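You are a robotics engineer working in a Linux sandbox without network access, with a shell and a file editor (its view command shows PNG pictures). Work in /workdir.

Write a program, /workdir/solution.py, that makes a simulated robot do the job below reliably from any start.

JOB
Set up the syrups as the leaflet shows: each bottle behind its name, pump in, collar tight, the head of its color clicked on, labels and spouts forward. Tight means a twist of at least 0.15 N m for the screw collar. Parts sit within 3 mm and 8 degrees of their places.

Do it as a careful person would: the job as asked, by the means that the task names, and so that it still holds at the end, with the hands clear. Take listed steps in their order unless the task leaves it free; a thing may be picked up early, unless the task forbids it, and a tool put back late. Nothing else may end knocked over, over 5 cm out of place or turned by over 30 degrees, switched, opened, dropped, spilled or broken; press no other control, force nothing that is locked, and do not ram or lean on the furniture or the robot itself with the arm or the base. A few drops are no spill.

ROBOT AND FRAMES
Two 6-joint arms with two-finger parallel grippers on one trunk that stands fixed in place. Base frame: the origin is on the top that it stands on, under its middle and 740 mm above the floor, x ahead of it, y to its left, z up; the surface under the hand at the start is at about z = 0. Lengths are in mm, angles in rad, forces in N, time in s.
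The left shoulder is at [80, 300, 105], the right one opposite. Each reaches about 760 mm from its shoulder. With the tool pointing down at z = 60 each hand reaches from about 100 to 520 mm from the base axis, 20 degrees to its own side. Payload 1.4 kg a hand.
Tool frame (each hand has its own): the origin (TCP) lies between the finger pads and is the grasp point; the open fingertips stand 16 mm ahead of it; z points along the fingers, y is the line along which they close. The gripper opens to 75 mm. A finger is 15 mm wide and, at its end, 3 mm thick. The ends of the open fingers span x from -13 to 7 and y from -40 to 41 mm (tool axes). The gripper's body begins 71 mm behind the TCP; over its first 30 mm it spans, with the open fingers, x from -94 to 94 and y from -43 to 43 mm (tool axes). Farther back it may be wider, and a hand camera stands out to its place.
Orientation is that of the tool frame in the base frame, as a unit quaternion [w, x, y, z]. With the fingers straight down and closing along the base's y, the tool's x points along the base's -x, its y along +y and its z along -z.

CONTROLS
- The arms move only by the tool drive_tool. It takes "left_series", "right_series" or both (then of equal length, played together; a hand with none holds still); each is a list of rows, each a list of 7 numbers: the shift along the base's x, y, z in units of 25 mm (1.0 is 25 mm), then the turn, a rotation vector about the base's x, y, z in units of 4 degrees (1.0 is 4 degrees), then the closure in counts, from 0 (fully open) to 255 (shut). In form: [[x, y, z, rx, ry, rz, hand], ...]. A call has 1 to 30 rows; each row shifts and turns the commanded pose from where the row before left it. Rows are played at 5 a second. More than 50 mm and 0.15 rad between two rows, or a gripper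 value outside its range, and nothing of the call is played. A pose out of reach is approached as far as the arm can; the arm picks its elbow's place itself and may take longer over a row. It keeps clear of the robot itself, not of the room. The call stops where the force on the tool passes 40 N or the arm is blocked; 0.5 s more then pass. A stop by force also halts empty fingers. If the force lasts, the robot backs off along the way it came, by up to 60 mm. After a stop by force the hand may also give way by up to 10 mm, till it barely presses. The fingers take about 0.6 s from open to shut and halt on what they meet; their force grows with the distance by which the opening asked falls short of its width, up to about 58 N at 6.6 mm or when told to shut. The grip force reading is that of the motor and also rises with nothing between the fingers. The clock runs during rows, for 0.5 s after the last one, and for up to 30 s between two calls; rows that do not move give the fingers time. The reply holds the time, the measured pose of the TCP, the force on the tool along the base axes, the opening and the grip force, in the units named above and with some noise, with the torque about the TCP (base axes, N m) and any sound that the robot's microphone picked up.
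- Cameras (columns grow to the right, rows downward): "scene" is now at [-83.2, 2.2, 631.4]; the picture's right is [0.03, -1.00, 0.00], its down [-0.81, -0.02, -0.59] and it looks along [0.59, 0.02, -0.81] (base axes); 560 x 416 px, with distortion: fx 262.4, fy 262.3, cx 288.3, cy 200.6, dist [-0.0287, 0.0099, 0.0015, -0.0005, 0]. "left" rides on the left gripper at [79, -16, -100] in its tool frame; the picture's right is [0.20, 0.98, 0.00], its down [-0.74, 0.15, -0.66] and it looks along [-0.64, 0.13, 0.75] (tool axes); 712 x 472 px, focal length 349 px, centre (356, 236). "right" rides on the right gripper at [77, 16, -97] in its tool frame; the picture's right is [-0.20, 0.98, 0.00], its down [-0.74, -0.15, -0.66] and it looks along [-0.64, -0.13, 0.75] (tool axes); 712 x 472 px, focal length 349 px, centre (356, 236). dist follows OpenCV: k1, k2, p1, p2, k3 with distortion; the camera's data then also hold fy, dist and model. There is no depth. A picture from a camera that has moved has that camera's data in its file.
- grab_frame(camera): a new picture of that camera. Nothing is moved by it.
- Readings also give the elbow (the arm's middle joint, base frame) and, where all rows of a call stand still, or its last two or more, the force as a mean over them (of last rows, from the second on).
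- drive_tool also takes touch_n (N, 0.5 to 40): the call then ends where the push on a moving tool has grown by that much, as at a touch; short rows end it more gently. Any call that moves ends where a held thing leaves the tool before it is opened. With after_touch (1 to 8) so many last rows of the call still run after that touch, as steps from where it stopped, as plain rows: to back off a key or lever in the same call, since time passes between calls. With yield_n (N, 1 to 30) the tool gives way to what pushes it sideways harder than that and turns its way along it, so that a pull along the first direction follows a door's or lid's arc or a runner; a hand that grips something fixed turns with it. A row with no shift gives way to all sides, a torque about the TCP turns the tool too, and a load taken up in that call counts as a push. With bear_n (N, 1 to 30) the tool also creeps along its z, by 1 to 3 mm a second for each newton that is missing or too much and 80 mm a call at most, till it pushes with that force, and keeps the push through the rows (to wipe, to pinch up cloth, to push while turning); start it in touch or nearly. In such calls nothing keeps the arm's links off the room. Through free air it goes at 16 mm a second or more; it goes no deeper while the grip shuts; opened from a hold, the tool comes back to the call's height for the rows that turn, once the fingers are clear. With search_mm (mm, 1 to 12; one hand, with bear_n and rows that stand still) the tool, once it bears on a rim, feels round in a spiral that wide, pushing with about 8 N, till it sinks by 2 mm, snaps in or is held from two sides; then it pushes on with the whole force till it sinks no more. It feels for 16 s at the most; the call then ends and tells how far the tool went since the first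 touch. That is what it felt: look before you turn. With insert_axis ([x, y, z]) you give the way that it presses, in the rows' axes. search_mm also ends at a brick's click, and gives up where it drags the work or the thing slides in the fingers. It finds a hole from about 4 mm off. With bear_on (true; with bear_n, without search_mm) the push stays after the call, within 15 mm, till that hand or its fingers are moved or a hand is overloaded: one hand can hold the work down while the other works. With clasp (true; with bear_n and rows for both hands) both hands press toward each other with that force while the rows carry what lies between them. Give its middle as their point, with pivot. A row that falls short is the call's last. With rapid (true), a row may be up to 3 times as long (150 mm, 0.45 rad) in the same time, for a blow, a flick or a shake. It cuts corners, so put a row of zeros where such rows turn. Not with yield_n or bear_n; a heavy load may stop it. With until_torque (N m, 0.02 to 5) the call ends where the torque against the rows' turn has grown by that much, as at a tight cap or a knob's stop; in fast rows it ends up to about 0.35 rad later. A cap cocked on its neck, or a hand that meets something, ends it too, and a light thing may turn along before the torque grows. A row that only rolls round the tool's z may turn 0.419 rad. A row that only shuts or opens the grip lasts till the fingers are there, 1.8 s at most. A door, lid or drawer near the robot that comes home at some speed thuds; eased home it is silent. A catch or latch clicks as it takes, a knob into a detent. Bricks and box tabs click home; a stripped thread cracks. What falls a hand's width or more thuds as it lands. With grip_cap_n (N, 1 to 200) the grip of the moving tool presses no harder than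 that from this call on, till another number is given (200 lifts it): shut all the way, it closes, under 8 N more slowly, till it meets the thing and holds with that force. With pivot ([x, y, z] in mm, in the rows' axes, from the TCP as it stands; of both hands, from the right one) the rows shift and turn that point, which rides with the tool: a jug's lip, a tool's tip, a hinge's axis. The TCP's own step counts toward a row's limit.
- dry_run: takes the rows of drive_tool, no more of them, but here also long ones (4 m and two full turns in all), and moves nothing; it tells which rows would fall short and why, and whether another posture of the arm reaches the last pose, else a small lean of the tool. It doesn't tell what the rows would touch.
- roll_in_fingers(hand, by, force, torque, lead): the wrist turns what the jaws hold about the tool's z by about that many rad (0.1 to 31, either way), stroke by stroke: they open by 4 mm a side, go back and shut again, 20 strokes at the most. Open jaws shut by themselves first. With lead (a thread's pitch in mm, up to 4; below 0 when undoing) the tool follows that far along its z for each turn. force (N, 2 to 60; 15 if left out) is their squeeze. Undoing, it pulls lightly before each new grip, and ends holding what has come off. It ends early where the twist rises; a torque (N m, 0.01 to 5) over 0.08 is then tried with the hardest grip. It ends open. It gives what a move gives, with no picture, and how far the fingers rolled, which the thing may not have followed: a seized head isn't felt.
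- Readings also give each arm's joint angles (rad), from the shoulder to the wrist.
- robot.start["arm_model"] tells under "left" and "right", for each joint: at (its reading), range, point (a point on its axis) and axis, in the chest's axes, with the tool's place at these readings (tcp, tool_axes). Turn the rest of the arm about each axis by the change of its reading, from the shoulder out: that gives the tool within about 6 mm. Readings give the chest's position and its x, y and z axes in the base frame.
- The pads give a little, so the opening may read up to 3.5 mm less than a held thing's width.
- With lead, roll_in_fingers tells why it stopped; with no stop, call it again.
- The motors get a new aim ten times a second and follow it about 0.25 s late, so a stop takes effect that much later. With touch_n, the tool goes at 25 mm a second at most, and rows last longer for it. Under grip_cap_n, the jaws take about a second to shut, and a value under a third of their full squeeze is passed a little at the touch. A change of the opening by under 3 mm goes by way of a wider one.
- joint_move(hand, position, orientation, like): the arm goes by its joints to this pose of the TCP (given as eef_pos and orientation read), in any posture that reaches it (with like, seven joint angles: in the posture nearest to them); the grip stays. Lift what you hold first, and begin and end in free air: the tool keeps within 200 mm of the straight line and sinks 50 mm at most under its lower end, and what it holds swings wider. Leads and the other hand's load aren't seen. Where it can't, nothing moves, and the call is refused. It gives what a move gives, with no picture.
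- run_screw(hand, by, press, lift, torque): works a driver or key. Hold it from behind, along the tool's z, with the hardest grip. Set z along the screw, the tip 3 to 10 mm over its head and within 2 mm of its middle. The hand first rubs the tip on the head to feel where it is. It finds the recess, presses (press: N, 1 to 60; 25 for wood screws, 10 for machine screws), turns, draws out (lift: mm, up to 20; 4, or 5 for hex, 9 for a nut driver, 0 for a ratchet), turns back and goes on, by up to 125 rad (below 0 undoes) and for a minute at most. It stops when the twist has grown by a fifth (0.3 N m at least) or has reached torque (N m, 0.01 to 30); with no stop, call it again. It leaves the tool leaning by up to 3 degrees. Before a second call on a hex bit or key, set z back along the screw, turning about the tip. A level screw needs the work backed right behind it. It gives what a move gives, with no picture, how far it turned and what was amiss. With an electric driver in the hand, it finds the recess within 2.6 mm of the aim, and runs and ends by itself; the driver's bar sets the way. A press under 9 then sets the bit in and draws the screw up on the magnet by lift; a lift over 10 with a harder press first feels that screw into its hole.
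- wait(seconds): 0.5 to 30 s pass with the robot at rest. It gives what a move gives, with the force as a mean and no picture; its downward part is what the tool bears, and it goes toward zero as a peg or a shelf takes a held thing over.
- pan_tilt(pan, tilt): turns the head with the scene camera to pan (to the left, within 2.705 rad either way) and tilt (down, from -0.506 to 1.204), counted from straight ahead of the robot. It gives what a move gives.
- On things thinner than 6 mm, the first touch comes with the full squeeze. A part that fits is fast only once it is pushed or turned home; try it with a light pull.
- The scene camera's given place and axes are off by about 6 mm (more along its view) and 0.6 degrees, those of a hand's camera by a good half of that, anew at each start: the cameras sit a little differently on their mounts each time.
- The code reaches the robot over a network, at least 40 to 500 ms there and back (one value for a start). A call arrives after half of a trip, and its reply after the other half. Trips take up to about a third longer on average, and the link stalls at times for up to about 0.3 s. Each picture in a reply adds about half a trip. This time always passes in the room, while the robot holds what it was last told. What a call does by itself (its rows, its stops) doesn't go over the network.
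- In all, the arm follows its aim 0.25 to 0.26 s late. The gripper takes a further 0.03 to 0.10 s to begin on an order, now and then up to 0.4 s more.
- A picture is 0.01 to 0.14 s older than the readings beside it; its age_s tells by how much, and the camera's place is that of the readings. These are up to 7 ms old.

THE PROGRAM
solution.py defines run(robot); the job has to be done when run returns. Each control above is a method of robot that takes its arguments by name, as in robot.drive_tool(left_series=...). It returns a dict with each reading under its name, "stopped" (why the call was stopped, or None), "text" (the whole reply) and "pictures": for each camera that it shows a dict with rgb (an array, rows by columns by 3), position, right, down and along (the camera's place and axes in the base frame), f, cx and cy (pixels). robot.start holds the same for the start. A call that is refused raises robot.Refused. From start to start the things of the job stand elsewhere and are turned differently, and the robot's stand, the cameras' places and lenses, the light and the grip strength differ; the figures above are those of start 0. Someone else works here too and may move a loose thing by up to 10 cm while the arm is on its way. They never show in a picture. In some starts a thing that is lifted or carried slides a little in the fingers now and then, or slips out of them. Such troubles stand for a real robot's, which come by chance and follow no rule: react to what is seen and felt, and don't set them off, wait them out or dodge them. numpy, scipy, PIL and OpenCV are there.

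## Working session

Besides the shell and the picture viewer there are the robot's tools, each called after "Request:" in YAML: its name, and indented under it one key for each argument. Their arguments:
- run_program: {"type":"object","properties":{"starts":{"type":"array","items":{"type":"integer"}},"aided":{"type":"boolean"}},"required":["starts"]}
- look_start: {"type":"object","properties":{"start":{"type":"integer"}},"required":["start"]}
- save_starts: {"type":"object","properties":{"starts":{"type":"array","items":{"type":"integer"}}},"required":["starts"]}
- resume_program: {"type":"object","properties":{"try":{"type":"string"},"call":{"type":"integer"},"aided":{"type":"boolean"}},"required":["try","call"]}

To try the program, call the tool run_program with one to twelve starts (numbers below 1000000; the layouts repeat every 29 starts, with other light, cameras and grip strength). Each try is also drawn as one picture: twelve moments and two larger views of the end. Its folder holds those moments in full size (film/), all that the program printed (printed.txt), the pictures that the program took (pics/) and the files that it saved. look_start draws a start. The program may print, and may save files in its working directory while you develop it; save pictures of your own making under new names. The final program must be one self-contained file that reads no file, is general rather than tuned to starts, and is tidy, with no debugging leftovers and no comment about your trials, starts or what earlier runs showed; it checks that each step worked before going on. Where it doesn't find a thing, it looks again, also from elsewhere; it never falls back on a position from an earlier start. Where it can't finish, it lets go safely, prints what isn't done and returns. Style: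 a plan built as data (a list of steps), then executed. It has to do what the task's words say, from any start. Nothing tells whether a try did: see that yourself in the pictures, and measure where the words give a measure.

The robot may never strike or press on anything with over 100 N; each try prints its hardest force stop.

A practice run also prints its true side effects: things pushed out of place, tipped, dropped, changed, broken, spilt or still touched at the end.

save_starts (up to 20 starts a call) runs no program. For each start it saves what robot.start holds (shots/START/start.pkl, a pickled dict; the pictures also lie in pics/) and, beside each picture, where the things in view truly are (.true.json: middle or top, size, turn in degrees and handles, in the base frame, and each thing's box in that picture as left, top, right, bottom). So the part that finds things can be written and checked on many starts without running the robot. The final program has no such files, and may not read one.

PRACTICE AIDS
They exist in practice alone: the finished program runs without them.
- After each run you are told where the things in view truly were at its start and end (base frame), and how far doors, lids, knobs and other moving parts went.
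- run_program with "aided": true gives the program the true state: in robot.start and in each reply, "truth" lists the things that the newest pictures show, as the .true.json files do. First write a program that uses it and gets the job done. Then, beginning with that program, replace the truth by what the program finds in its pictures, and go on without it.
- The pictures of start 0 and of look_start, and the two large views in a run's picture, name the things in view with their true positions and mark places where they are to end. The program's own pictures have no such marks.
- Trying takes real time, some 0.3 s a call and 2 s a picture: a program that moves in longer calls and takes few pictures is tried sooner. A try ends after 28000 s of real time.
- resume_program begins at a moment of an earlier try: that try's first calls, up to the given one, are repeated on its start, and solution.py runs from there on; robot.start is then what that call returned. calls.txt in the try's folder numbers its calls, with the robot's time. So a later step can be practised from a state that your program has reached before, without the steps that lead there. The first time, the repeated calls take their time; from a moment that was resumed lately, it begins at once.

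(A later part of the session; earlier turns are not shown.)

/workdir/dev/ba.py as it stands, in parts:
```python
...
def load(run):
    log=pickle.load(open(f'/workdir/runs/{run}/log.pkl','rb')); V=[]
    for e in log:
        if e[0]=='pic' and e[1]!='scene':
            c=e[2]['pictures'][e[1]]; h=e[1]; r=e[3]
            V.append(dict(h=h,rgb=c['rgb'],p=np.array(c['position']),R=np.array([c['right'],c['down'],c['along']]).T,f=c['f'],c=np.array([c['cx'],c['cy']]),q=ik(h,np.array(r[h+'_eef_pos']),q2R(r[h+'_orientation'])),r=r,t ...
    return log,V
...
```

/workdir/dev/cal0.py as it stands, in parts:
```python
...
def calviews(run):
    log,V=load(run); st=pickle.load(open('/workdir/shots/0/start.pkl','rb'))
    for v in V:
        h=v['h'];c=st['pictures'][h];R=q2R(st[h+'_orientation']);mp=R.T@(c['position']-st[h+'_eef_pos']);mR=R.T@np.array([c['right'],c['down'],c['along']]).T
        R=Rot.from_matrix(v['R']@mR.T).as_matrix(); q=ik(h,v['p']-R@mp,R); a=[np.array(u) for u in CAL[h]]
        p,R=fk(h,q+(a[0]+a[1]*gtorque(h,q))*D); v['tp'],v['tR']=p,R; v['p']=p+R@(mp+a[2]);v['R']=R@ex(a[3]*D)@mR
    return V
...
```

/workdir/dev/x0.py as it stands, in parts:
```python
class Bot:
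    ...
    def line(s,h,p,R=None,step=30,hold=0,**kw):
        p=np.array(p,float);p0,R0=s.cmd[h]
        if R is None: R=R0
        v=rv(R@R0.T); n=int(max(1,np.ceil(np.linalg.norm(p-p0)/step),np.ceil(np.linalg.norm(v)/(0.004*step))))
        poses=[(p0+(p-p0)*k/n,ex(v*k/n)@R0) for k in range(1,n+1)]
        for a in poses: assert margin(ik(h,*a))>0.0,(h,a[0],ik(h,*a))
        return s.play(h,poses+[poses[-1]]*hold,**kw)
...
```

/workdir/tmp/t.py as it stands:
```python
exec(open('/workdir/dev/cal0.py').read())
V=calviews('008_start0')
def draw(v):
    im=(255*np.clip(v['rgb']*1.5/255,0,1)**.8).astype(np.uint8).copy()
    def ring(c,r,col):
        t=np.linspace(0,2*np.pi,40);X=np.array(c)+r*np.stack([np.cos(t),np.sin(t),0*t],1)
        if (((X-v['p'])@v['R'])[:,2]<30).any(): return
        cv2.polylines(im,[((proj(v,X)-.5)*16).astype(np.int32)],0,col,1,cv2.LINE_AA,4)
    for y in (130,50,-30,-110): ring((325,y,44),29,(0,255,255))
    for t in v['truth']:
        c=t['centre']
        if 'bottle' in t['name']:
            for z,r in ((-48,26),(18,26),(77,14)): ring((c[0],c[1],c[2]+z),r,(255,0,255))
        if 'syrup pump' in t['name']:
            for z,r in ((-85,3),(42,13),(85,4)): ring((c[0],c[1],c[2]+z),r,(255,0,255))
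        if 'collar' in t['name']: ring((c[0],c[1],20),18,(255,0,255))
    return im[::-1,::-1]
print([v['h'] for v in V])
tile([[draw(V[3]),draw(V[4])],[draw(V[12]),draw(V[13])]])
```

View /workdir/tmp/a.png

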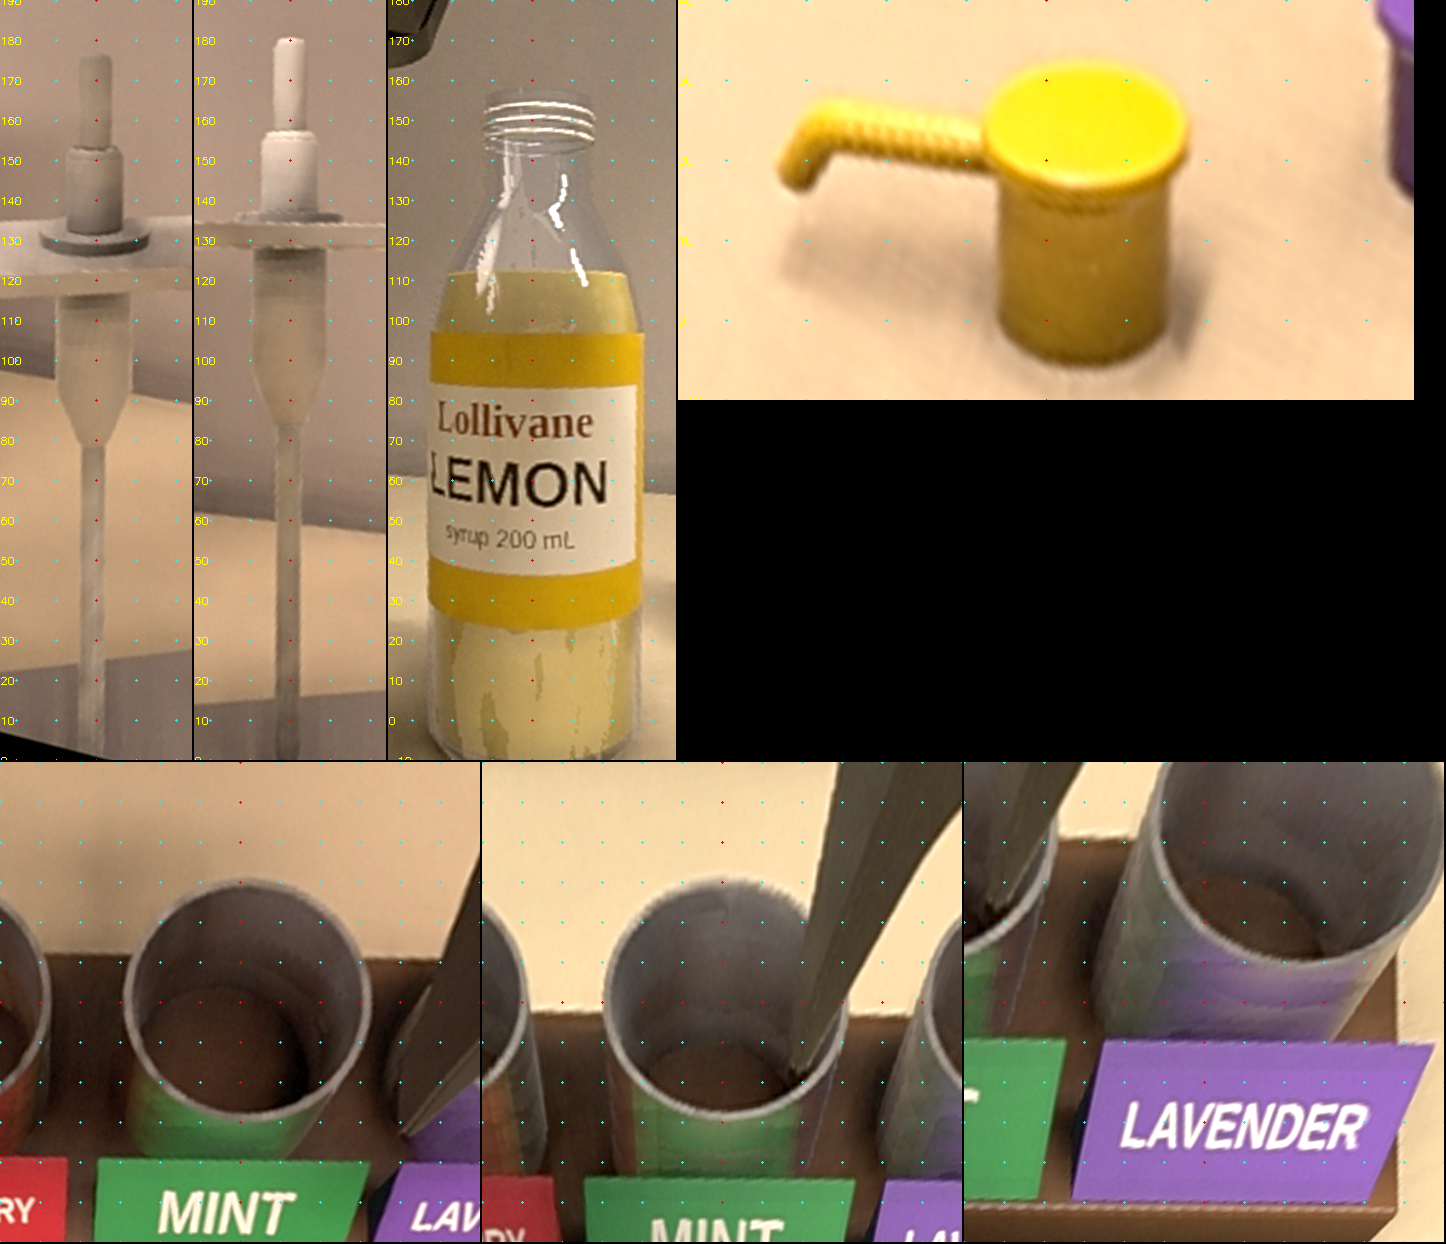

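```bash
cd /workdir; sed -i "s/        if e\[0\]=='pic' and e\[1\]!='scene':/        if e and e[0]=='pic' and e[1]!='scene':/" dev/ba.py; rm tmp/a.png; python3 tmp/t.py
```

```text
['left', 'left', 'left', 'right', 'left', 'right', 'left', 'right', 'right', 'right', 'right', 'right', 'left', 'right', 'right', 'left', 'right', 'left']
```

View /workdir/tmp/a.png

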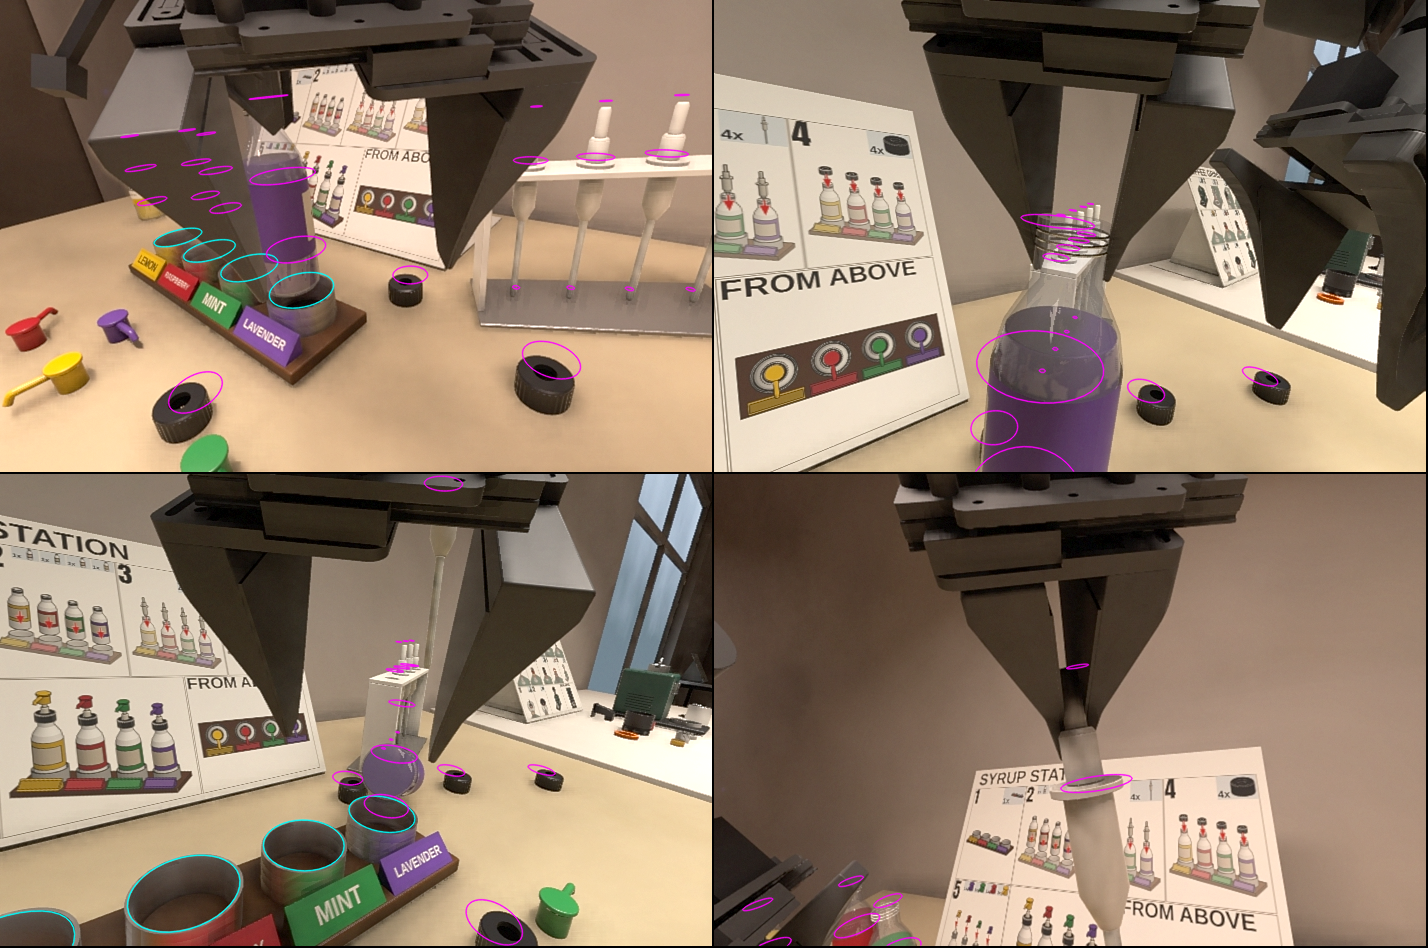

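```bash
cd /workdir; cat > tmp/t.py <<'E'
import pickle,json,numpy as np,cv2
np.set_printoptions(precision=2,suppress=True,linewidth=200)
T={}
for s in range(29):
    d=pickle.load(open(f'shots/{s}/start.pkl','rb'))
    for cam in('scene','left','right'):
        c=d['pictures'][cam]; im=c['rgb'].astype(np.float32)
        reg=im[280:400,200:380] if cam=='scene' else im[:170]
        L=np.log(cv2.blur(reg,(3,3))+4).reshape(-1,3); a=L[:,0]-L[:,1];b=L[:,1]-L[:,2];k=(L.mean(1)>np.median(L.mean(1)))
        g=im.mean(2); noise=np.median(abs(g-cv2.blur(g,(3,3))))*1.6
        gx=abs(np.diff(g,axis=1)); g3=abs(g[:,5:]-g[:,:-5]); sharp=np.percentile(gx,99.8)/np.percentile(g3,99.5)
        T.setdefault(cam,[]).append([np.exp(np.median(L[k].mean(1))),np.median(a[k]),np.median(b[k]),noise,sharp,c['f']])
for k,v in T.items(): v=np.array(v);print(k,'min',v.min(0),'med',np.median(v,0),'max',v.max(0),v.argmin(0),v.argmax(0))
exec(open('dev/cal0.py').read())
V=calviews('006_start0')
print([int(v['rgb'][400:425,240:330].mean()) for v in V[:32]])
def col(f,pts):
    im=cv2.imread('runs/'+f)[::-1,::-1,::-1].astype(float)
    for n,(x,y) in pts.items():
        c=im[y-1:y+2,x-1:x+2].mean((0,1));L=np.log(c+4);print(f'{n:10s}',c.round(),'%.2f %.2f'%(L[0]-L[1],L[1]-L[2]))
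col('005_start0/pics/036_right.png',dict(table=(420,400),ytag=(60,300),rtag=(200,280),gtag=(320,255),ptag=(425,240),board=(150,308),cup=(340,195),yhead=(350,420),phead=(260,345),pside=(265,375),ghead=(600,298),gside=(600,325),collar=(505,300),cside=(520,338),leaf=(350,120),sleeve=(50,160),label=(40,140),gliq=(60,195),wall=(650,40),finger=(160,190),shadow=(330,320)))
col('006_start0/pics/166_left.png',dict(table=(200,420),ysl=(370,212),ysl2=(370,310),yliq=(385,195),yliq2=(370,345),rsl=(530,298),rliq=(525,335),label=(410,250),wall=(300,150),leaf=(690,255)))
col('006_start0/pics/082_right.png',dict(table=(600,400),wall=(350,130),top=(380,262),stem=(338,220),boss=(341,252),body=(350,305),base=(450,400),leaf=(150,360)))
E
python3 tmp/t.py
```

```text
scene min [137.03   0.08   0.18   0.83   0.5  224.3 ] med [155.93   0.17   0.26   1.01   0.69 271.  ] max [185.01   0.22   0.33   1.13   0.79 306.4 ] [ 1 20 19 15 28 12] [21 10 10  7 20  3]
left min [ 80.49   0.08   0.21   0.77   0.37 349.  ] med [105.42   0.2    0.3    0.83   0.57 349.  ] max [156.48   0.27   0.34   1.19   0.87 349.  ] [ 5 27 19  9 18  0] [22 18  2 26  3  0]
right min [112.     0.04   0.17   0.77   0.38 349.  ] med [132.81   0.17   0.29   0.83   0.49 349.  ] max [191.78   0.33   0.4    1.01   0.75 349.  ] [14 19 19  6  5  0] [13 15 15 11 12  0]
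[18, 17, 15, 21, 20, 17, 18, 19, 17, 19, 17, 17, 18, 13, 17, 19, 20, 13, 23, 20, 19, 14, 21, 14, 21, 10, 18, 23, 21, 21, 21, 18]
table      [128. 101.  74.] 0.23 0.30
ytag       [137.  95.   8.] 0.35 2.09
rtag       [85. 15. 16.] 1.52 -0.02
gtag       [24. 48. 22.] -0.61 0.67
ptag       [72. 44. 85.] 0.46 -0.62
board      [22. 11.  5.] 0.55 0.50
cup        [37. 28. 23.] 0.25 0.15
yhead      [165. 120.  15.] 0.32 1.89
phead      [41. 21. 50.] 0.58 -0.76
pside      [39. 23. 30.] 0.48 -0.25
ghead      [29. 78. 33.] -0.91 0.78
gside      [20. 30. 11.] -0.37 0.83
collar     [21. 16. 14.] 0.22 0.09
cside      [22. 15.  9.] 0.29 0.36
leaf       [160. 137. 119.] 0.15 0.13
sleeve     [134. 111.  89.] 0.18 0.21
label      [134. 111.  89.] 0.18 0.21
gliq       [60. 67. 40.] -0.10 0.48
wall       [84. 66. 54.] 0.23 0.19
finger     [26. 18. 12.] 0.31 0.35
shadow     [67. 51. 37.] 0.27 0.28
table      [71. 58. 42.] 0.19 0.31
ysl        [60. 40.  2.] 0.37 1.92
ysl2       [77. 54.  2.] 0.34 2.21
yliq       [60. 48. 27.] 0.22 0.51
yliq2      [83. 66. 34.] 0.21 0.61
rsl        [126. 100.  83.] 0.22 0.18
rliq       [72. 46. 36.] 0.42 0.21
label      [100.  86.  68.] 0.14 0.22
wall       [51. 41. 33.] 0.20 0.19
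leaf       [105. 100.  84.] 0.04 0.17
table      [140. 108.  78.] 0.25 0.31
wall       [114.  91.  76.] 0.21 0.17
top        [111.  94.  81.] 0.17 0.14
stem       [94. 76. 61.] 0.20 0.21
boss       [110.  90.  74.] 0.19 0.19
body       [111.  89.  67.] 0.22 0.26
base       [94. 79. 70.] 0.17 0.12
leaf       [180. 155. 134.] 0.15 0.14
```

```bash
cd /workdir; mkdir -p src; cat > src/10_base.py <<'E'
import itertools
from dataclasses import dataclass, field

import cv2
import numpy as np
from scipy.spatial.transform import Rotation

DEG = np.pi / 180
UP = np.array([0.0, 0.0, 1.0])


class Failure(Exception):
    """A step could not be done as planned."""


# ---------------------------------------------------------------- geometry

def rot_x(a):
    c, s = np.cos(a), np.sin(a)
    return np.array([[1, 0, 0], [0, c, -s], [0, s, c]])


def rot_y(a):
    c, s = np.cos(a), np.sin(a)
    return np.array([[c, 0, s], [0, 1, 0], [-s, 0, c]])


def rot_z(a):
    c, s = np.cos(a), np.sin(a)
    return np.array([[c, -s, 0], [s, c, 0], [0, 0, 1]])


def turn_matrix(vector):
    return cv2.Rodrigues(np.asarray(vector, float))[0]


def turn_vector(matrix):
    return Rotation.from_matrix(matrix).as_rotvec()


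def vec(*numbers):
    return np.array(numbers, float)


def norm(v):
    return np.linalg.norm(v, axis=-1)


def unit(v):
    return v / np.maximum(np.linalg.norm(v, axis=-1, keepdims=True), 1e-9)


def wrap(angle):
    return (angle + np.pi) % (2 * np.pi) - np.pi


def bearing(v):
    return np.arctan2(v[1], v[0])


def toward(angle):
    return vec(np.cos(angle), np.sin(angle), 0)


def ramp(x, zero, one):
    return np.clip((x - zero) / (one - zero), 0, 1)


@dataclass(frozen=True)
class Pose:
    """A rigid placement: origin p and axes R (as columns)."""
    p: np.ndarray
    R: np.ndarray = field(default_factory=lambda: np.eye(3))

    def __matmul__(self, other):
        return Pose(self.p + self.R @ other.p, self.R @ other.R)

    def __call__(self, points):
        return np.asarray(points, float) @ self.R.T + self.p

    def inverse(self):
        return Pose(-self.R.T @ self.p, self.R.T)

    def shifted(self, by):
        return Pose(self.p + by, self.R)

    def nudged(self, x):
        """Shifted by x[:3] and turned about its own origin by x[3:], in the outer axes."""
        return Pose(self.p + x[:3], turn_matrix(x[3:6]) @ self.R)

    def swung(self, angle, about):
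        """Turned about the upright line through a point."""
        return Pose(about + rot_z(angle) @ (self.p - about), rot_z(angle) @ self.R)

    def gap_to(self, other):
        return np.concatenate([other.p - self.p, turn_vector(other.R @ self.R.T)])

    @property
    def yaw(self):
        return bearing(self.R[:, 0])

    @property
    def lean(self):
        return np.arccos(np.clip(self.R[2, 2], -1, 1))


def standing(x, y, z=0.0, yaw=0.0):
    return Pose(vec(x, y, z), rot_z(yaw))


def tool_pose(point, heading, tilt):
    """The fingers lean by tilt from straight down toward heading and close on a level line."""
    return Pose(np.asarray(point, float), rot_z(heading) @ rot_y(np.pi - tilt))


# -------------------------------------------------------------- kinematics

UPPER_ARM, FOREARM, FOREARM_RISE, WRIST = 264.0, 245.0, 60.0, 74.0
SHOULDER_REACH = 20.0
TCP_FROM_WRIST = vec(44.0, 0, 166.3)
JOINT_LOW = vec(-2.58, -1.536, 0.035, -1.536, -1.536, -2.059)
JOINT_HIGH = vec(2.58, 2.059, 3.054, 1.536, 1.536, 2.059)
LINK_MASSES = (1.47, 0.98, 0.47, 0.4, 0.7)
SAG_PER_NM = vec(0, 0.03, 0.09, 0.22, 0.45, 0.2) * DEG
JOINT_PLAY = vec(0, 0, 0, 0.05, 0.1, 0) * DEG


def chain(base, q):
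    """The tool's pose, a point on each joint's axis, and these axes."""
    a = rot_z(q[0])
    b = a @ rot_y(q[1])
    c = b @ rot_y(q[2])
    d = c @ rot_y(q[3])
    e = d @ rot_x(q[4]) @ rot_z(q[5])
    shoulder = base + SHOULDER_REACH * a[:, 0]
    elbow = shoulder + UPPER_ARM * b[:, 2]
    wrist = elbow + FOREARM * c[:, 2] - FOREARM_RISE * c[:, 0]
    hand = wrist + WRIST * d[:, 2]
    points = np.array([base, shoulder, elbow, wrist, hand, hand])
    axes = np.array([UP, a[:, 1], a[:, 1], a[:, 1], d[:, 0], e[:, 2]])
    return Pose(hand + e @ TCP_FROM_WRIST, e), points, axes


def solve_joints(base, pose):
    """The joint angles, elbow up, that give a tool pose; None beyond the arm's length."""
    hand = pose.p - pose.R @ TCP_FROM_WRIST - base
    swing = bearing(hand)
    m = rot_z(-swing) @ pose.R
    pitch = (np.arctan2(m[0, 2], m[2, 2]) + 0.5) % (2 * np.pi) - 0.5
    out = np.hypot(hand[0], hand[1]) - SHOULDER_REACH - WRIST * np.sin(pitch)
    high = hand[2] - WRIST * np.cos(pitch)
    fore = np.hypot(FOREARM, FOREARM_RISE)
    cosine = (out ** 2 + high ** 2 - UPPER_ARM ** 2 - fore ** 2) / (2 * UPPER_ARM * fore)
    if abs(cosine) > 0.999:
        return None
    bend = np.arccos(cosine)
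    shoulder = np.arctan2(out, high) - np.arctan2(fore * np.sin(bend), UPPER_ARM + fore * cosine)
    elbow = bend + np.arctan2(FOREARM_RISE, FOREARM)
    return vec(swing, shoulder, elbow, pitch - shoulder - elbow,
               -np.arcsin(np.clip(m[1, 2], -1, 1)), np.arctan2(m[1, 0], m[1, 1]))


def sag(base, q, load):
    """How far each joint gives under the arm's weight and a load (kg) in the fingers."""
    tool, points, axes = chain(base, q)
    centres = np.vstack([(points[1:4] + points[2:5]) / 2, points[4],
                         points[4] + tool.R @ vec(15, 0, 75), tool.p])
    weights = 9.81e-3 * vec(*LINK_MASSES, load)
    borne = np.triu(np.ones((6, 6)), -1) * weights
    lever = borne @ centres - borne.sum(1)[:, None] * points
    torque = lever[:, 0] * axes[:, 1] - lever[:, 1] * axes[:, 0]
    return SAG_PER_NM * torque + JOINT_PLAY * np.tanh(torque / 0.1)


def joint_room(q):
    """The angle left to the nearest end of a joint's range, the stretched elbow counted as one."""
    if q is None:
        return -1.0
    return min((q - JOINT_LOW).min(), (JOINT_HIGH - q).min(), 0.5 * (q[2] - 0.36))


E
cat > src/20_view.py <<'E'
# ---------------------------------------------------------------- pictures

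HUES = {"lemon": 85, "raspberry": -8, "mint": 143, "lavender": -68}
LEAST_COLOUR = {"lemon": (0.55, 1.0), "raspberry": (0.5, 0.85),
                "mint": (0.42, 0.7), "lavender": (0.3, 0.55)}

# A finger's corners: x and z in the tool frame, y outward from its inner face.
FINGER_PIECES = (
    [(5, 0, 16), (-6, 0, 16), (5, 3, 16), (7, 0, -1), (-21, 0, -1), (7, 7, -1), (-19, 6, -1)],
    [(7, 0, -1), (-21, 0, -1), (7, 7, -1), (7, 0, -35), (-47, 0, -35), (7, 19, -35)],
    [(7, 0, -35), (-47, 0, -35), (7, 19, -35), (7, 0, -64), (7, 26, -53), (7, 26, -64),
     (-85, 0, -64), (-85, 26, -64)],
)
PALM_CORNERS = [(x, y, z) for x in (8, -88) for y in (-66, 66) for z in (-60, -95)]


class View:
    """A picture with the camera's pose, and what the camera's own hand hides in it."""

    def __init__(self, picture, camera, tool=None, opening=0.0):
        self.rgb = picture["rgb"]
        self.focal = vec(picture["f"], picture.get("fy", picture["f"]))
        self.centre = vec(picture["cx"], picture["cy"]) - 0.5
        self.radial = np.asarray(picture.get("dist", (0, 0)), float)[:2]
        self.camera, self.tool, self.opening = camera, tool, opening
        self._maps = {}

    def _stretch(self, xy):
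        r2 = np.minimum((xy ** 2).sum(-1, keepdims=True), 4.0)
        return 1 + self.radial[0] * r2 + self.radial[1] * r2 ** 2

    def project(self, points, camera=None):
        camera = camera or self.camera
        local = (points - camera.p) @ camera.R
        xy = local[..., :2] / np.maximum(local[..., 2:], 1e-2)
        return xy * self._stretch(xy) * self.focal + self.centre

    def rays(self, pixels):
        seen = xy = (np.asarray(pixels, float) - self.centre) / self.focal
        for _ in range(4):
            xy = seen / self._stretch(xy)
        return unit(np.concatenate([xy, np.ones_like(xy[..., :1])], -1) @ self.camera.R.T)

    def at_height(self, pixels, z):
        rays = self.rays(pixels)
        return self.camera.p + rays * (z - self.camera.p[2]) / np.minimum(rays[..., 2:], -1e-3)

    def silhouette(self, pieces):
        """A mask of convex pieces, each given by its corners in the base frame."""
        mask = np.zeros(self.rgb.shape[:2], np.uint8)
        for corners in pieces:
            if ((corners - self.camera.p) @ self.camera.R[:, 2]).min() > 5:
                pixels = np.clip(self.project(corners), -5000, 5000).round().astype(np.int32)
                cv2.fillConvexPoly(mask, cv2.convexHull(pixels), 1)
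        return mask

    def map(self, name):
        if name not in self._maps:
            self._maps[name] = self._make_map(name).astype(np.float32)
        return self._maps[name]

    def _make_map(self, name):
        if name == "smooth":
            return cv2.GaussianBlur(self.rgb.astype(np.float32), (0, 0), 0.7)
        if name == "grey":
            return self.map("smooth").mean(2)
        if name == "chroma":
            log = np.log(self.map("smooth") + 4)
            return np.dstack([log[..., 0] - log[..., 1] - 0.19, log[..., 1] - log[..., 2] - 0.22])
        if name == "open":
            if self.tool is None:
                return np.ones(self.rgb.shape[:2])
            pieces = [(np.array(piece) + (0, self.opening / 2, 0)) * (1, side, 1)
                      for piece in FINGER_PIECES for side in (1, -1)] + [PALM_CORNERS]
            hand = self.silhouette([self.tool(piece) for piece in pieces])
            return 1 - cv2.dilate(hand, np.ones((5, 5), np.uint8))
        if name == "dark":
            value = self.map("smooth").max(2)
            return ramp(value / np.percentile(value[::4, ::4], 90), 0.55, 0.3)
        chroma = self.map("chroma")
        off = np.abs(wrap(np.arctan2(chroma[..., 1], chroma[..., 0]) - HUES[name] * DEG))
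        return ramp(norm(chroma), *LEAST_COLOUR[name]) * ramp(off, 32 * DEG, 20 * DEG)

    def sample(self, name, pixels):
        pixels = np.asarray(pixels, np.float32)
        flat = np.clip(pixels.reshape(-1, 2), -10, 5000)
        grid = np.resize(flat, (len(flat) // 1000 + 1, 1000, 2))
        values = cv2.remap(self.map(name), grid, None, cv2.INTER_LINEAR)
        values = values.reshape((-1,) + values.shape[2:])[:len(flat)]
        return values.reshape(pixels.shape[:-1] + values.shape[1:])

    def shows(self, pixels):
        """Which pixels lie inside the picture and are not hidden by the hand."""
        size = self.rgb.shape[1::-1]
        inside = ((pixels > 2) & (pixels < np.array(size) - 3)).all(-1)
        return inside & (self.sample("open", pixels) > 0.5)


# ------------------------------------------------------------ edge fitting

@dataclass
class Edge:
    """Points along an expected edge, with its direction and the way out of the surface.

    look names the map in which the inner side stands out, or is "any" or "ridge"."""
    points: np.ndarray
    along: np.ndarray
    outward: np.ndarray
    look: str


def line_edge(start, end, outward, look, count=8):
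    start, end = vec(*start), vec(*end)
    steps = (np.arange(count)[:, None] + 0.5) / count
    return Edge(start + steps * (end - start), np.tile(unit(end - start), (count, 1)),
                np.tile(vec(*outward), (count, 1)), look)


def arc_edge(radius, z, first, last, look, outward=None, count=14):
    """An arc about the z axis; the way out is away from the axis unless it is given."""
    angles = first + (np.arange(count) + 0.5) / count * (last - first)
    radial = np.stack([np.cos(angles), np.sin(angles), 0 * angles], 1)
    out = radial if outward is None else np.tile(outward, (count, 1))
    return Edge(radius * radial + z * UP, radial[:, [1, 0, 2]] * (-1, 1, 1), out, look)


def facing(eye, radius):
    """The range of angles over which a cylinder about the z axis faces the eye."""
    half = np.arccos(min(radius / max(np.hypot(eye[0], eye[1]), 1e-6), 0.99))
    return bearing(eye) - half, bearing(eye) + half


def side_edges(eye, radius, low, high, look, count=8, top_radius=None):
    return [line_edge(radius * toward(a) + low * UP, (top_radius or radius) * toward(a) + high * UP,
                      toward(a), look, count) for a in facing(eye, radius)]


def end_edge(eye, radius, z, sign, look, count=14):
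    """The outline of a cylinder's top (sign 1) or bottom (sign -1)."""
    first, last = facing(eye, radius)
    if (eye[2] - z) * sign > 0:
        first, last = last, first + 2 * np.pi
    return arc_edge(radius, z, first, last, look, sign * UP, count)


def moved(edges, by):
    return [Edge(e.points + by, e.along, e.outward, e.look) for e in edges]


def shape_pixels(view, shape, pose, camera=None):
    eye = pose.inverse()((camera or view.camera).p)
    return view.project(pose(np.vstack([e.points for e in shape(eye)])), camera)


def match_edges(view, shape, pose, reach, hidden=None):
    """Search across each expected edge point for the picture's edge.

    Gives the pixels found, the directions searched, how clear each find is (0 to 1),
    and which points were in sight."""
    edges = shape(pose.inverse()(view.camera.p))
    points, along, outward = (np.vstack([getattr(e, k) for e in edges])
                              for k in ("points", "along", "outward"))
    looks = np.concatenate([[e.look] * len(e.points) for e in edges])
    pixels = view.project(pose(points))
    across = unit(view.project(pose(points + 0.1 * along)) - pixels)[:, ::-1] * (1, -1)
    out = view.project(pose(points + 0.1 * outward)) - pixels
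    across *= np.where((across * out).sum(1) < 0, -1, 1)[:, None]
    offsets = np.arange(-reach - 3, reach + 3.1, 0.5)
    track = pixels[:, None] + offsets[:, None] * across[:, None]
    colour = view.sample("smooth", track)
    shown = view.shows(track)

    def ahead(values, steps):
        return np.roll(values, -steps, 1)

    change = norm(ahead(colour, 1) - ahead(colour, -1))
    gate = np.ones_like(change)
    for look in set(looks) - {"any"}:
        rows = looks == look
        if look == "ridge":
            grey = colour[rows].mean(2)
            change[rows] = np.maximum(2 * grey - ahead(grey, 4) - ahead(grey, -4), 0)
            gate[rows] = ramp(grey - np.maximum(ahead(grey, 5), ahead(grey, -5)), 0, 4)
        else:
            like = view.sample(look, track[rows])
            gate[rows] = ahead(like, -5) * (1 - 0.85 * ahead(like, 5))
    clear = gate * change / np.sqrt(colour.mean(2) + 20) * ahead(shown, 3) * ahead(shown, -3)
    peak = (change >= ahead(change, 1)) & (change > ahead(change, -1)) & (abs(offsets) <= reach)
    score = np.sqrt(clear) * peak * np.exp(-0.7 * (offsets / reach) ** 2)
    rows, best = np.arange(len(points)), np.clip(score.argmax(1), 1, len(offsets) - 2)
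    before, at, after = (change[rows, best + k] for k in (-1, 0, 1))
    fine = np.clip(0.25 * (after - before) / np.maximum(2 * at - before - after, 1e-6), -0.3, 0.3)
    in_sight = shown[:, len(offsets) // 2]
    if hidden is not None:
        in_sight = in_sight & ~hidden(view, pose(points))
    weight = ramp(clear[rows, best], 0.15, 0.7) * peak[rows, best] * in_sight
    return pixels + (offsets[best] + fine)[:, None] * across, across, weight, in_sight


@dataclass
class Fit:
    pose: Pose
    support: float      # the share of the edge points in sight that met an edge
    count: int          # how many met one


def fit_shape(shape, guess, spread, views, reaches=(12, 8, 5, 3, 2), hidden=None):
    """Move a shape from its guessed pose until its edges lie on those in the views.

    spread: how far the guess may be off in x, y, z (mm) and about these axes (degrees)."""
    spread = vec(*spread) * vec(1, 1, 1, DEG, DEG, DEG)
    free = np.eye(6)[spread > 0] * spread
    x = np.zeros(len(free))
    for reach in reaches:
        found, across, weight, in_sight = (np.concatenate(part) for part in zip(
            *[match_edges(v, shape, guess.nudged(x @ free), reach, hidden) for v in views]))

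        def misses(x):
            pixels = np.vstack([shape_pixels(v, shape, guess.nudged(x @ free)) for v in views])
            return ((pixels - found) * across).sum(1)

        miss = misses(x)
        slope = np.array([(misses(x + 1e-3 * e) - miss) / 1e-3 for e in np.eye(len(x))]).T
        for scale in np.geomspace(reach, max(0.15 * reach, 0.6), 5):
            w = weight / (1 + (miss / scale) ** 2) ** 2
            step = -np.linalg.solve(slope.T * w @ slope + np.eye(len(x)), slope.T @ (w * miss) + x)
            x, miss = x + step, miss + slope @ step
    met = int(((abs(miss) < 1.5) & (weight > 0.1)).sum())
    return Fit(guess.nudged(x @ free), met / max(in_sight.sum(), 1), met)


E
cat > dev/tools.py <<'E'
import pickle,glob,sys,time,json
for f in sorted(glob.glob('/workdir/src/[1-9]*.py')): exec(compile(open(f).read(),f,'exec'))
np.set_printoptions(precision=2,suppress=True,linewidth=220)
def bright(v,g=1.5): return (255*np.clip(v.rgb*(g/255),0,1)**.8).astype(np.uint8)
def overlay(v,items,S=1,crop=None,g=1.5,mask=False):
    im=bright(v,g)
    if mask: im[cv2.Canny((v.map('open')*255).astype(np.uint8),50,100)>0]=(255,0,0)
    im=cv2.resize(im,None,fx=S,fy=S,interpolation=cv2.INTER_CUBIC);P=[]
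    for shape,pose in items:
        px=shape_pixels(v,shape,pose);P.append(px); f,a,w,s=match_edges(v,shape,pose,2)
        for p,ww,ss in zip(px,w,s):
            if abs(p).max()<3000: cv2.circle(im,tuple(((p+.5)*S*8-4).astype(int)),8 if S>1 else 5,(0,255,255) if ww>.1 else (255,0,255) if ss else (90,90,255),-1,cv2.LINE_AA,3)
    if crop:
        c=np.clip(np.median(np.vstack(P),0),crop,np.array(v.rgb.shape[1::-1])-crop); im=im[int((c[1]-crop[1])*S):int((c[1]+crop[1])*S),int((c[0]-crop[0])*S):int((c[0]+crop[0])*S)]
    return np.ascontiguousarray(im[::-1,::-1]) if v.tool is not None else im
def tile(rows,f='/workdir/tmp/a.png'):
    def pad(i,h,w): return np.pad(i,((0,h-i.shape[0]),(0,w-i.shape[1]),(0,0)))
    R=[np.hstack([pad(i,max(j.shape[0] for j in r),i.shape[1]+2) for i in r]) for r in rows if r]
    cv2.imwrite(f,np.vstack([pad(r,r.shape[0]+2,max(j.shape[1] for j in R)) for r in R])[...,::-1])
def fit_free(make,x0,sig,views,reaches=(8,5,3,2,2),hidden=None):
    "make(x)->(shape,pose)"
    x0=np.array(x0,float);sig=np.array(sig,float);z=np.zeros(len(x0))
    for reach in reaches:
        found,across,weight,ins=(np.concatenate(p) for p in zip(*[match_edges(v,*make(x0+z*sig),reach,hidden) for v in views]))
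        f=lambda z:((np.vstack([shape_pixels(v,*make(x0+z*sig)) for v in views])-found)*across).sum(1)
        r=f(z);J=np.array([(f(z+1e-3*e)-r)/1e-3 for e in np.eye(len(z))]).T
        for s in np.geomspace(reach,max(.15*reach,.6),5):
            w=weight/(1+(r/s)**2)**2;d=-np.linalg.solve(J.T*w@J+np.eye(len(z)),J.T@(w*r)+z);z=z+d;r=r+J@d
    print('  support %.2f'%(((abs(r)<1.5)&(weight>.1)).sum()/ins.sum()),'med %.2f'%np.median(abs(r[weight>.1])),end=' ')
    return x0+z*sig
def oldviews(run):
    g={};exec(open('/workdir/dev/cal0.py').read(),g)
    return [View(dict(rgb=v['rgb'],f=349.,cx=356,cy=236),Pose(v['p'],v['R']),Pose(v['tp'],v['tR']),v['r'][v['h']+'_gripper_width']) for v in g['calviews'](run)]
E
cat > tmp/t.py <<'E'
exec(open('/workdir/dev/tools.py').read())
U=oldviews('005_start0');V=oldviews('006_start0')
def rack(x):
    px,py,pz,yaw,sp,cr,tb,tbz,tt,ttz,tw,bf,bb,bl,bz=x
    def shape(eye):
        E=[]
        for k,c in enumerate(HUES):
            y=(1.5-k)*sp
            E+=moved([arc_edge(cr,44,0,2*np.pi,'ridge',count=20),line_edge((tb,-30,tbz),(tb,30,tbz),(-1,0,-1),c),line_edge((tt,-30,ttz),(tt,30,ttz),(1,0,1),c)]+[line_edge((tb,s*tw,tbz),(tt,s*tw,ttz),(0,s,0),c,4) for s in(1,-1) if (eye[1]-y-s*36)*s<0],vec(0,y,0))
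        E+=[line_edge((bf,-160,0),(bf,160,0),(-1,0,-1),'dark',20),line_edge((bb,-160,bz),(bb,160,bz),(1,0,1),'dark',40),line_edge((bf,-160,bz),(bf,160,bz),(1,0,1),'any',20)]
        E+=[line_edge((bf,s*bl,z),(bb,s*bl,z),(0,s,0),'dark',10) for s in(1,-1) for z in [0 if eye[1]*s>165 else bz]]
        return E
    return shape,standing(px,py,pz,yaw*DEG)
x=fit_free(rack,[326,9,0,0,80,29,-49,13,-33,36,36,-52,41,165,12],[3]*15,U);print(x)
def collar(x): return (lambda eye: side_edges(eye,x[3],2,18,'dark',4)+[end_edge(eye,x[4],20,1,'dark'),end_edge(eye,x[5],0,-1,'dark')]),standing(*x[:3])
for c in ((215,-112),(429,-160),(380,-304),(313,-440)): y=fit_free(collar,[c[0]-6,c[1],0,18,17,18],[5,5,2,1,1,1],U+V[:65]);print(c,y-[*c,0,0,0,0])
for n,c in (('lemon',(402,411)),('raspberry',(473,334)),('mint',(447,219)),('lavender',(332,252))):
    def bottle(x): return (lambda eye: side_edges(eye,x[3],32,94,n,10)+[arc_edge(x[3],x[4],*facing(eye,26),n,-UP),arc_edge(x[3],x[5],*facing(eye,26),n,UP)]),standing(*x[:3])
    y=fit_free(bottle,[c[0]-6,c[1],0,26,30,96],[5,5,1e-3,1,3,3],U+V[:67]);print(c,y-[*c,0,0,0,0])
for n,c,a in (('lemon',(160,4),-93),('raspberry',(173,114),135),('mint',(205,-181),3),('lavender',(223,26),6)):
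    def head(x): return (lambda eye: side_edges(eye,x[3],1,10,n,4)+[end_edge(eye,x[3],0,-1,n),end_edge(eye,x[4],x[5],1,n)]),standing(*x[:3])
    p=vec(*c,0)+14*toward((a+90)*DEG)
    y=fit_free(head,[p[0]-6,p[1],0,10.5,13,23],[5,5,2,1,1,1],U+V[69:81]);print(n,y-[*p,0,0,0])
tile([[overlay(U[k],[rack(x)],mask=True) for k in (1,17)]])
E
python3 tmp/t.py
```

```text
  support 0.60 med 0.47 [325.44   9.22   0.79  -0.55  79.95  29.76 -54.06  17.02 -35.12  35.1   35.83 -54.68  36.95 164.91  14.52]
  support 0.86 med 0.61 (215, -112) [-10.48   0.37   1.19  17.74  17.2   17.1 ]
  support 0.86 med 0.52 (429, -160) [-10.8   -1.85  -2.17  17.64  16.81  16.79]
  support 0.86 med 0.50 (380, -304) [-13.13  -0.11  -0.9   17.61  16.25  16.54]
  support 0.87 med 0.38 (313, -440) [-14.03   0.62  -0.55  17.68  16.08  16.7 ]
  support 0.44 med 0.50 (402, 411) [-4.75 -2.31  0.   25.35 33.89 97.56]
  support 0.54 med 0.48 (473, 334) [-5.44 -2.37  0.   25.78 32.69 96.58]
  support 0.61 med 0.52 (447, 219) [-7.45 -2.21  0.   25.89 33.14 97.16]
  support 0.70 med 0.55 (332, 252) [-7.13 -0.63  0.   25.87 34.64 98.52]
  support 0.89 med 0.22 lemon [-9.65  0.72  1.89 10.67 12.76 23.25]
  support 0.92 med 0.20 raspberry [-7.96  1.29  2.41 10.46 13.02 23.11]
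  support 0.70 med 0.50 mint [-10.19   0.21   2.03  10.79  12.78  23.23]
  support 0.84 med 0.33 lavender [-8.81  0.32  1.32 10.64 13.03 23.22]
```

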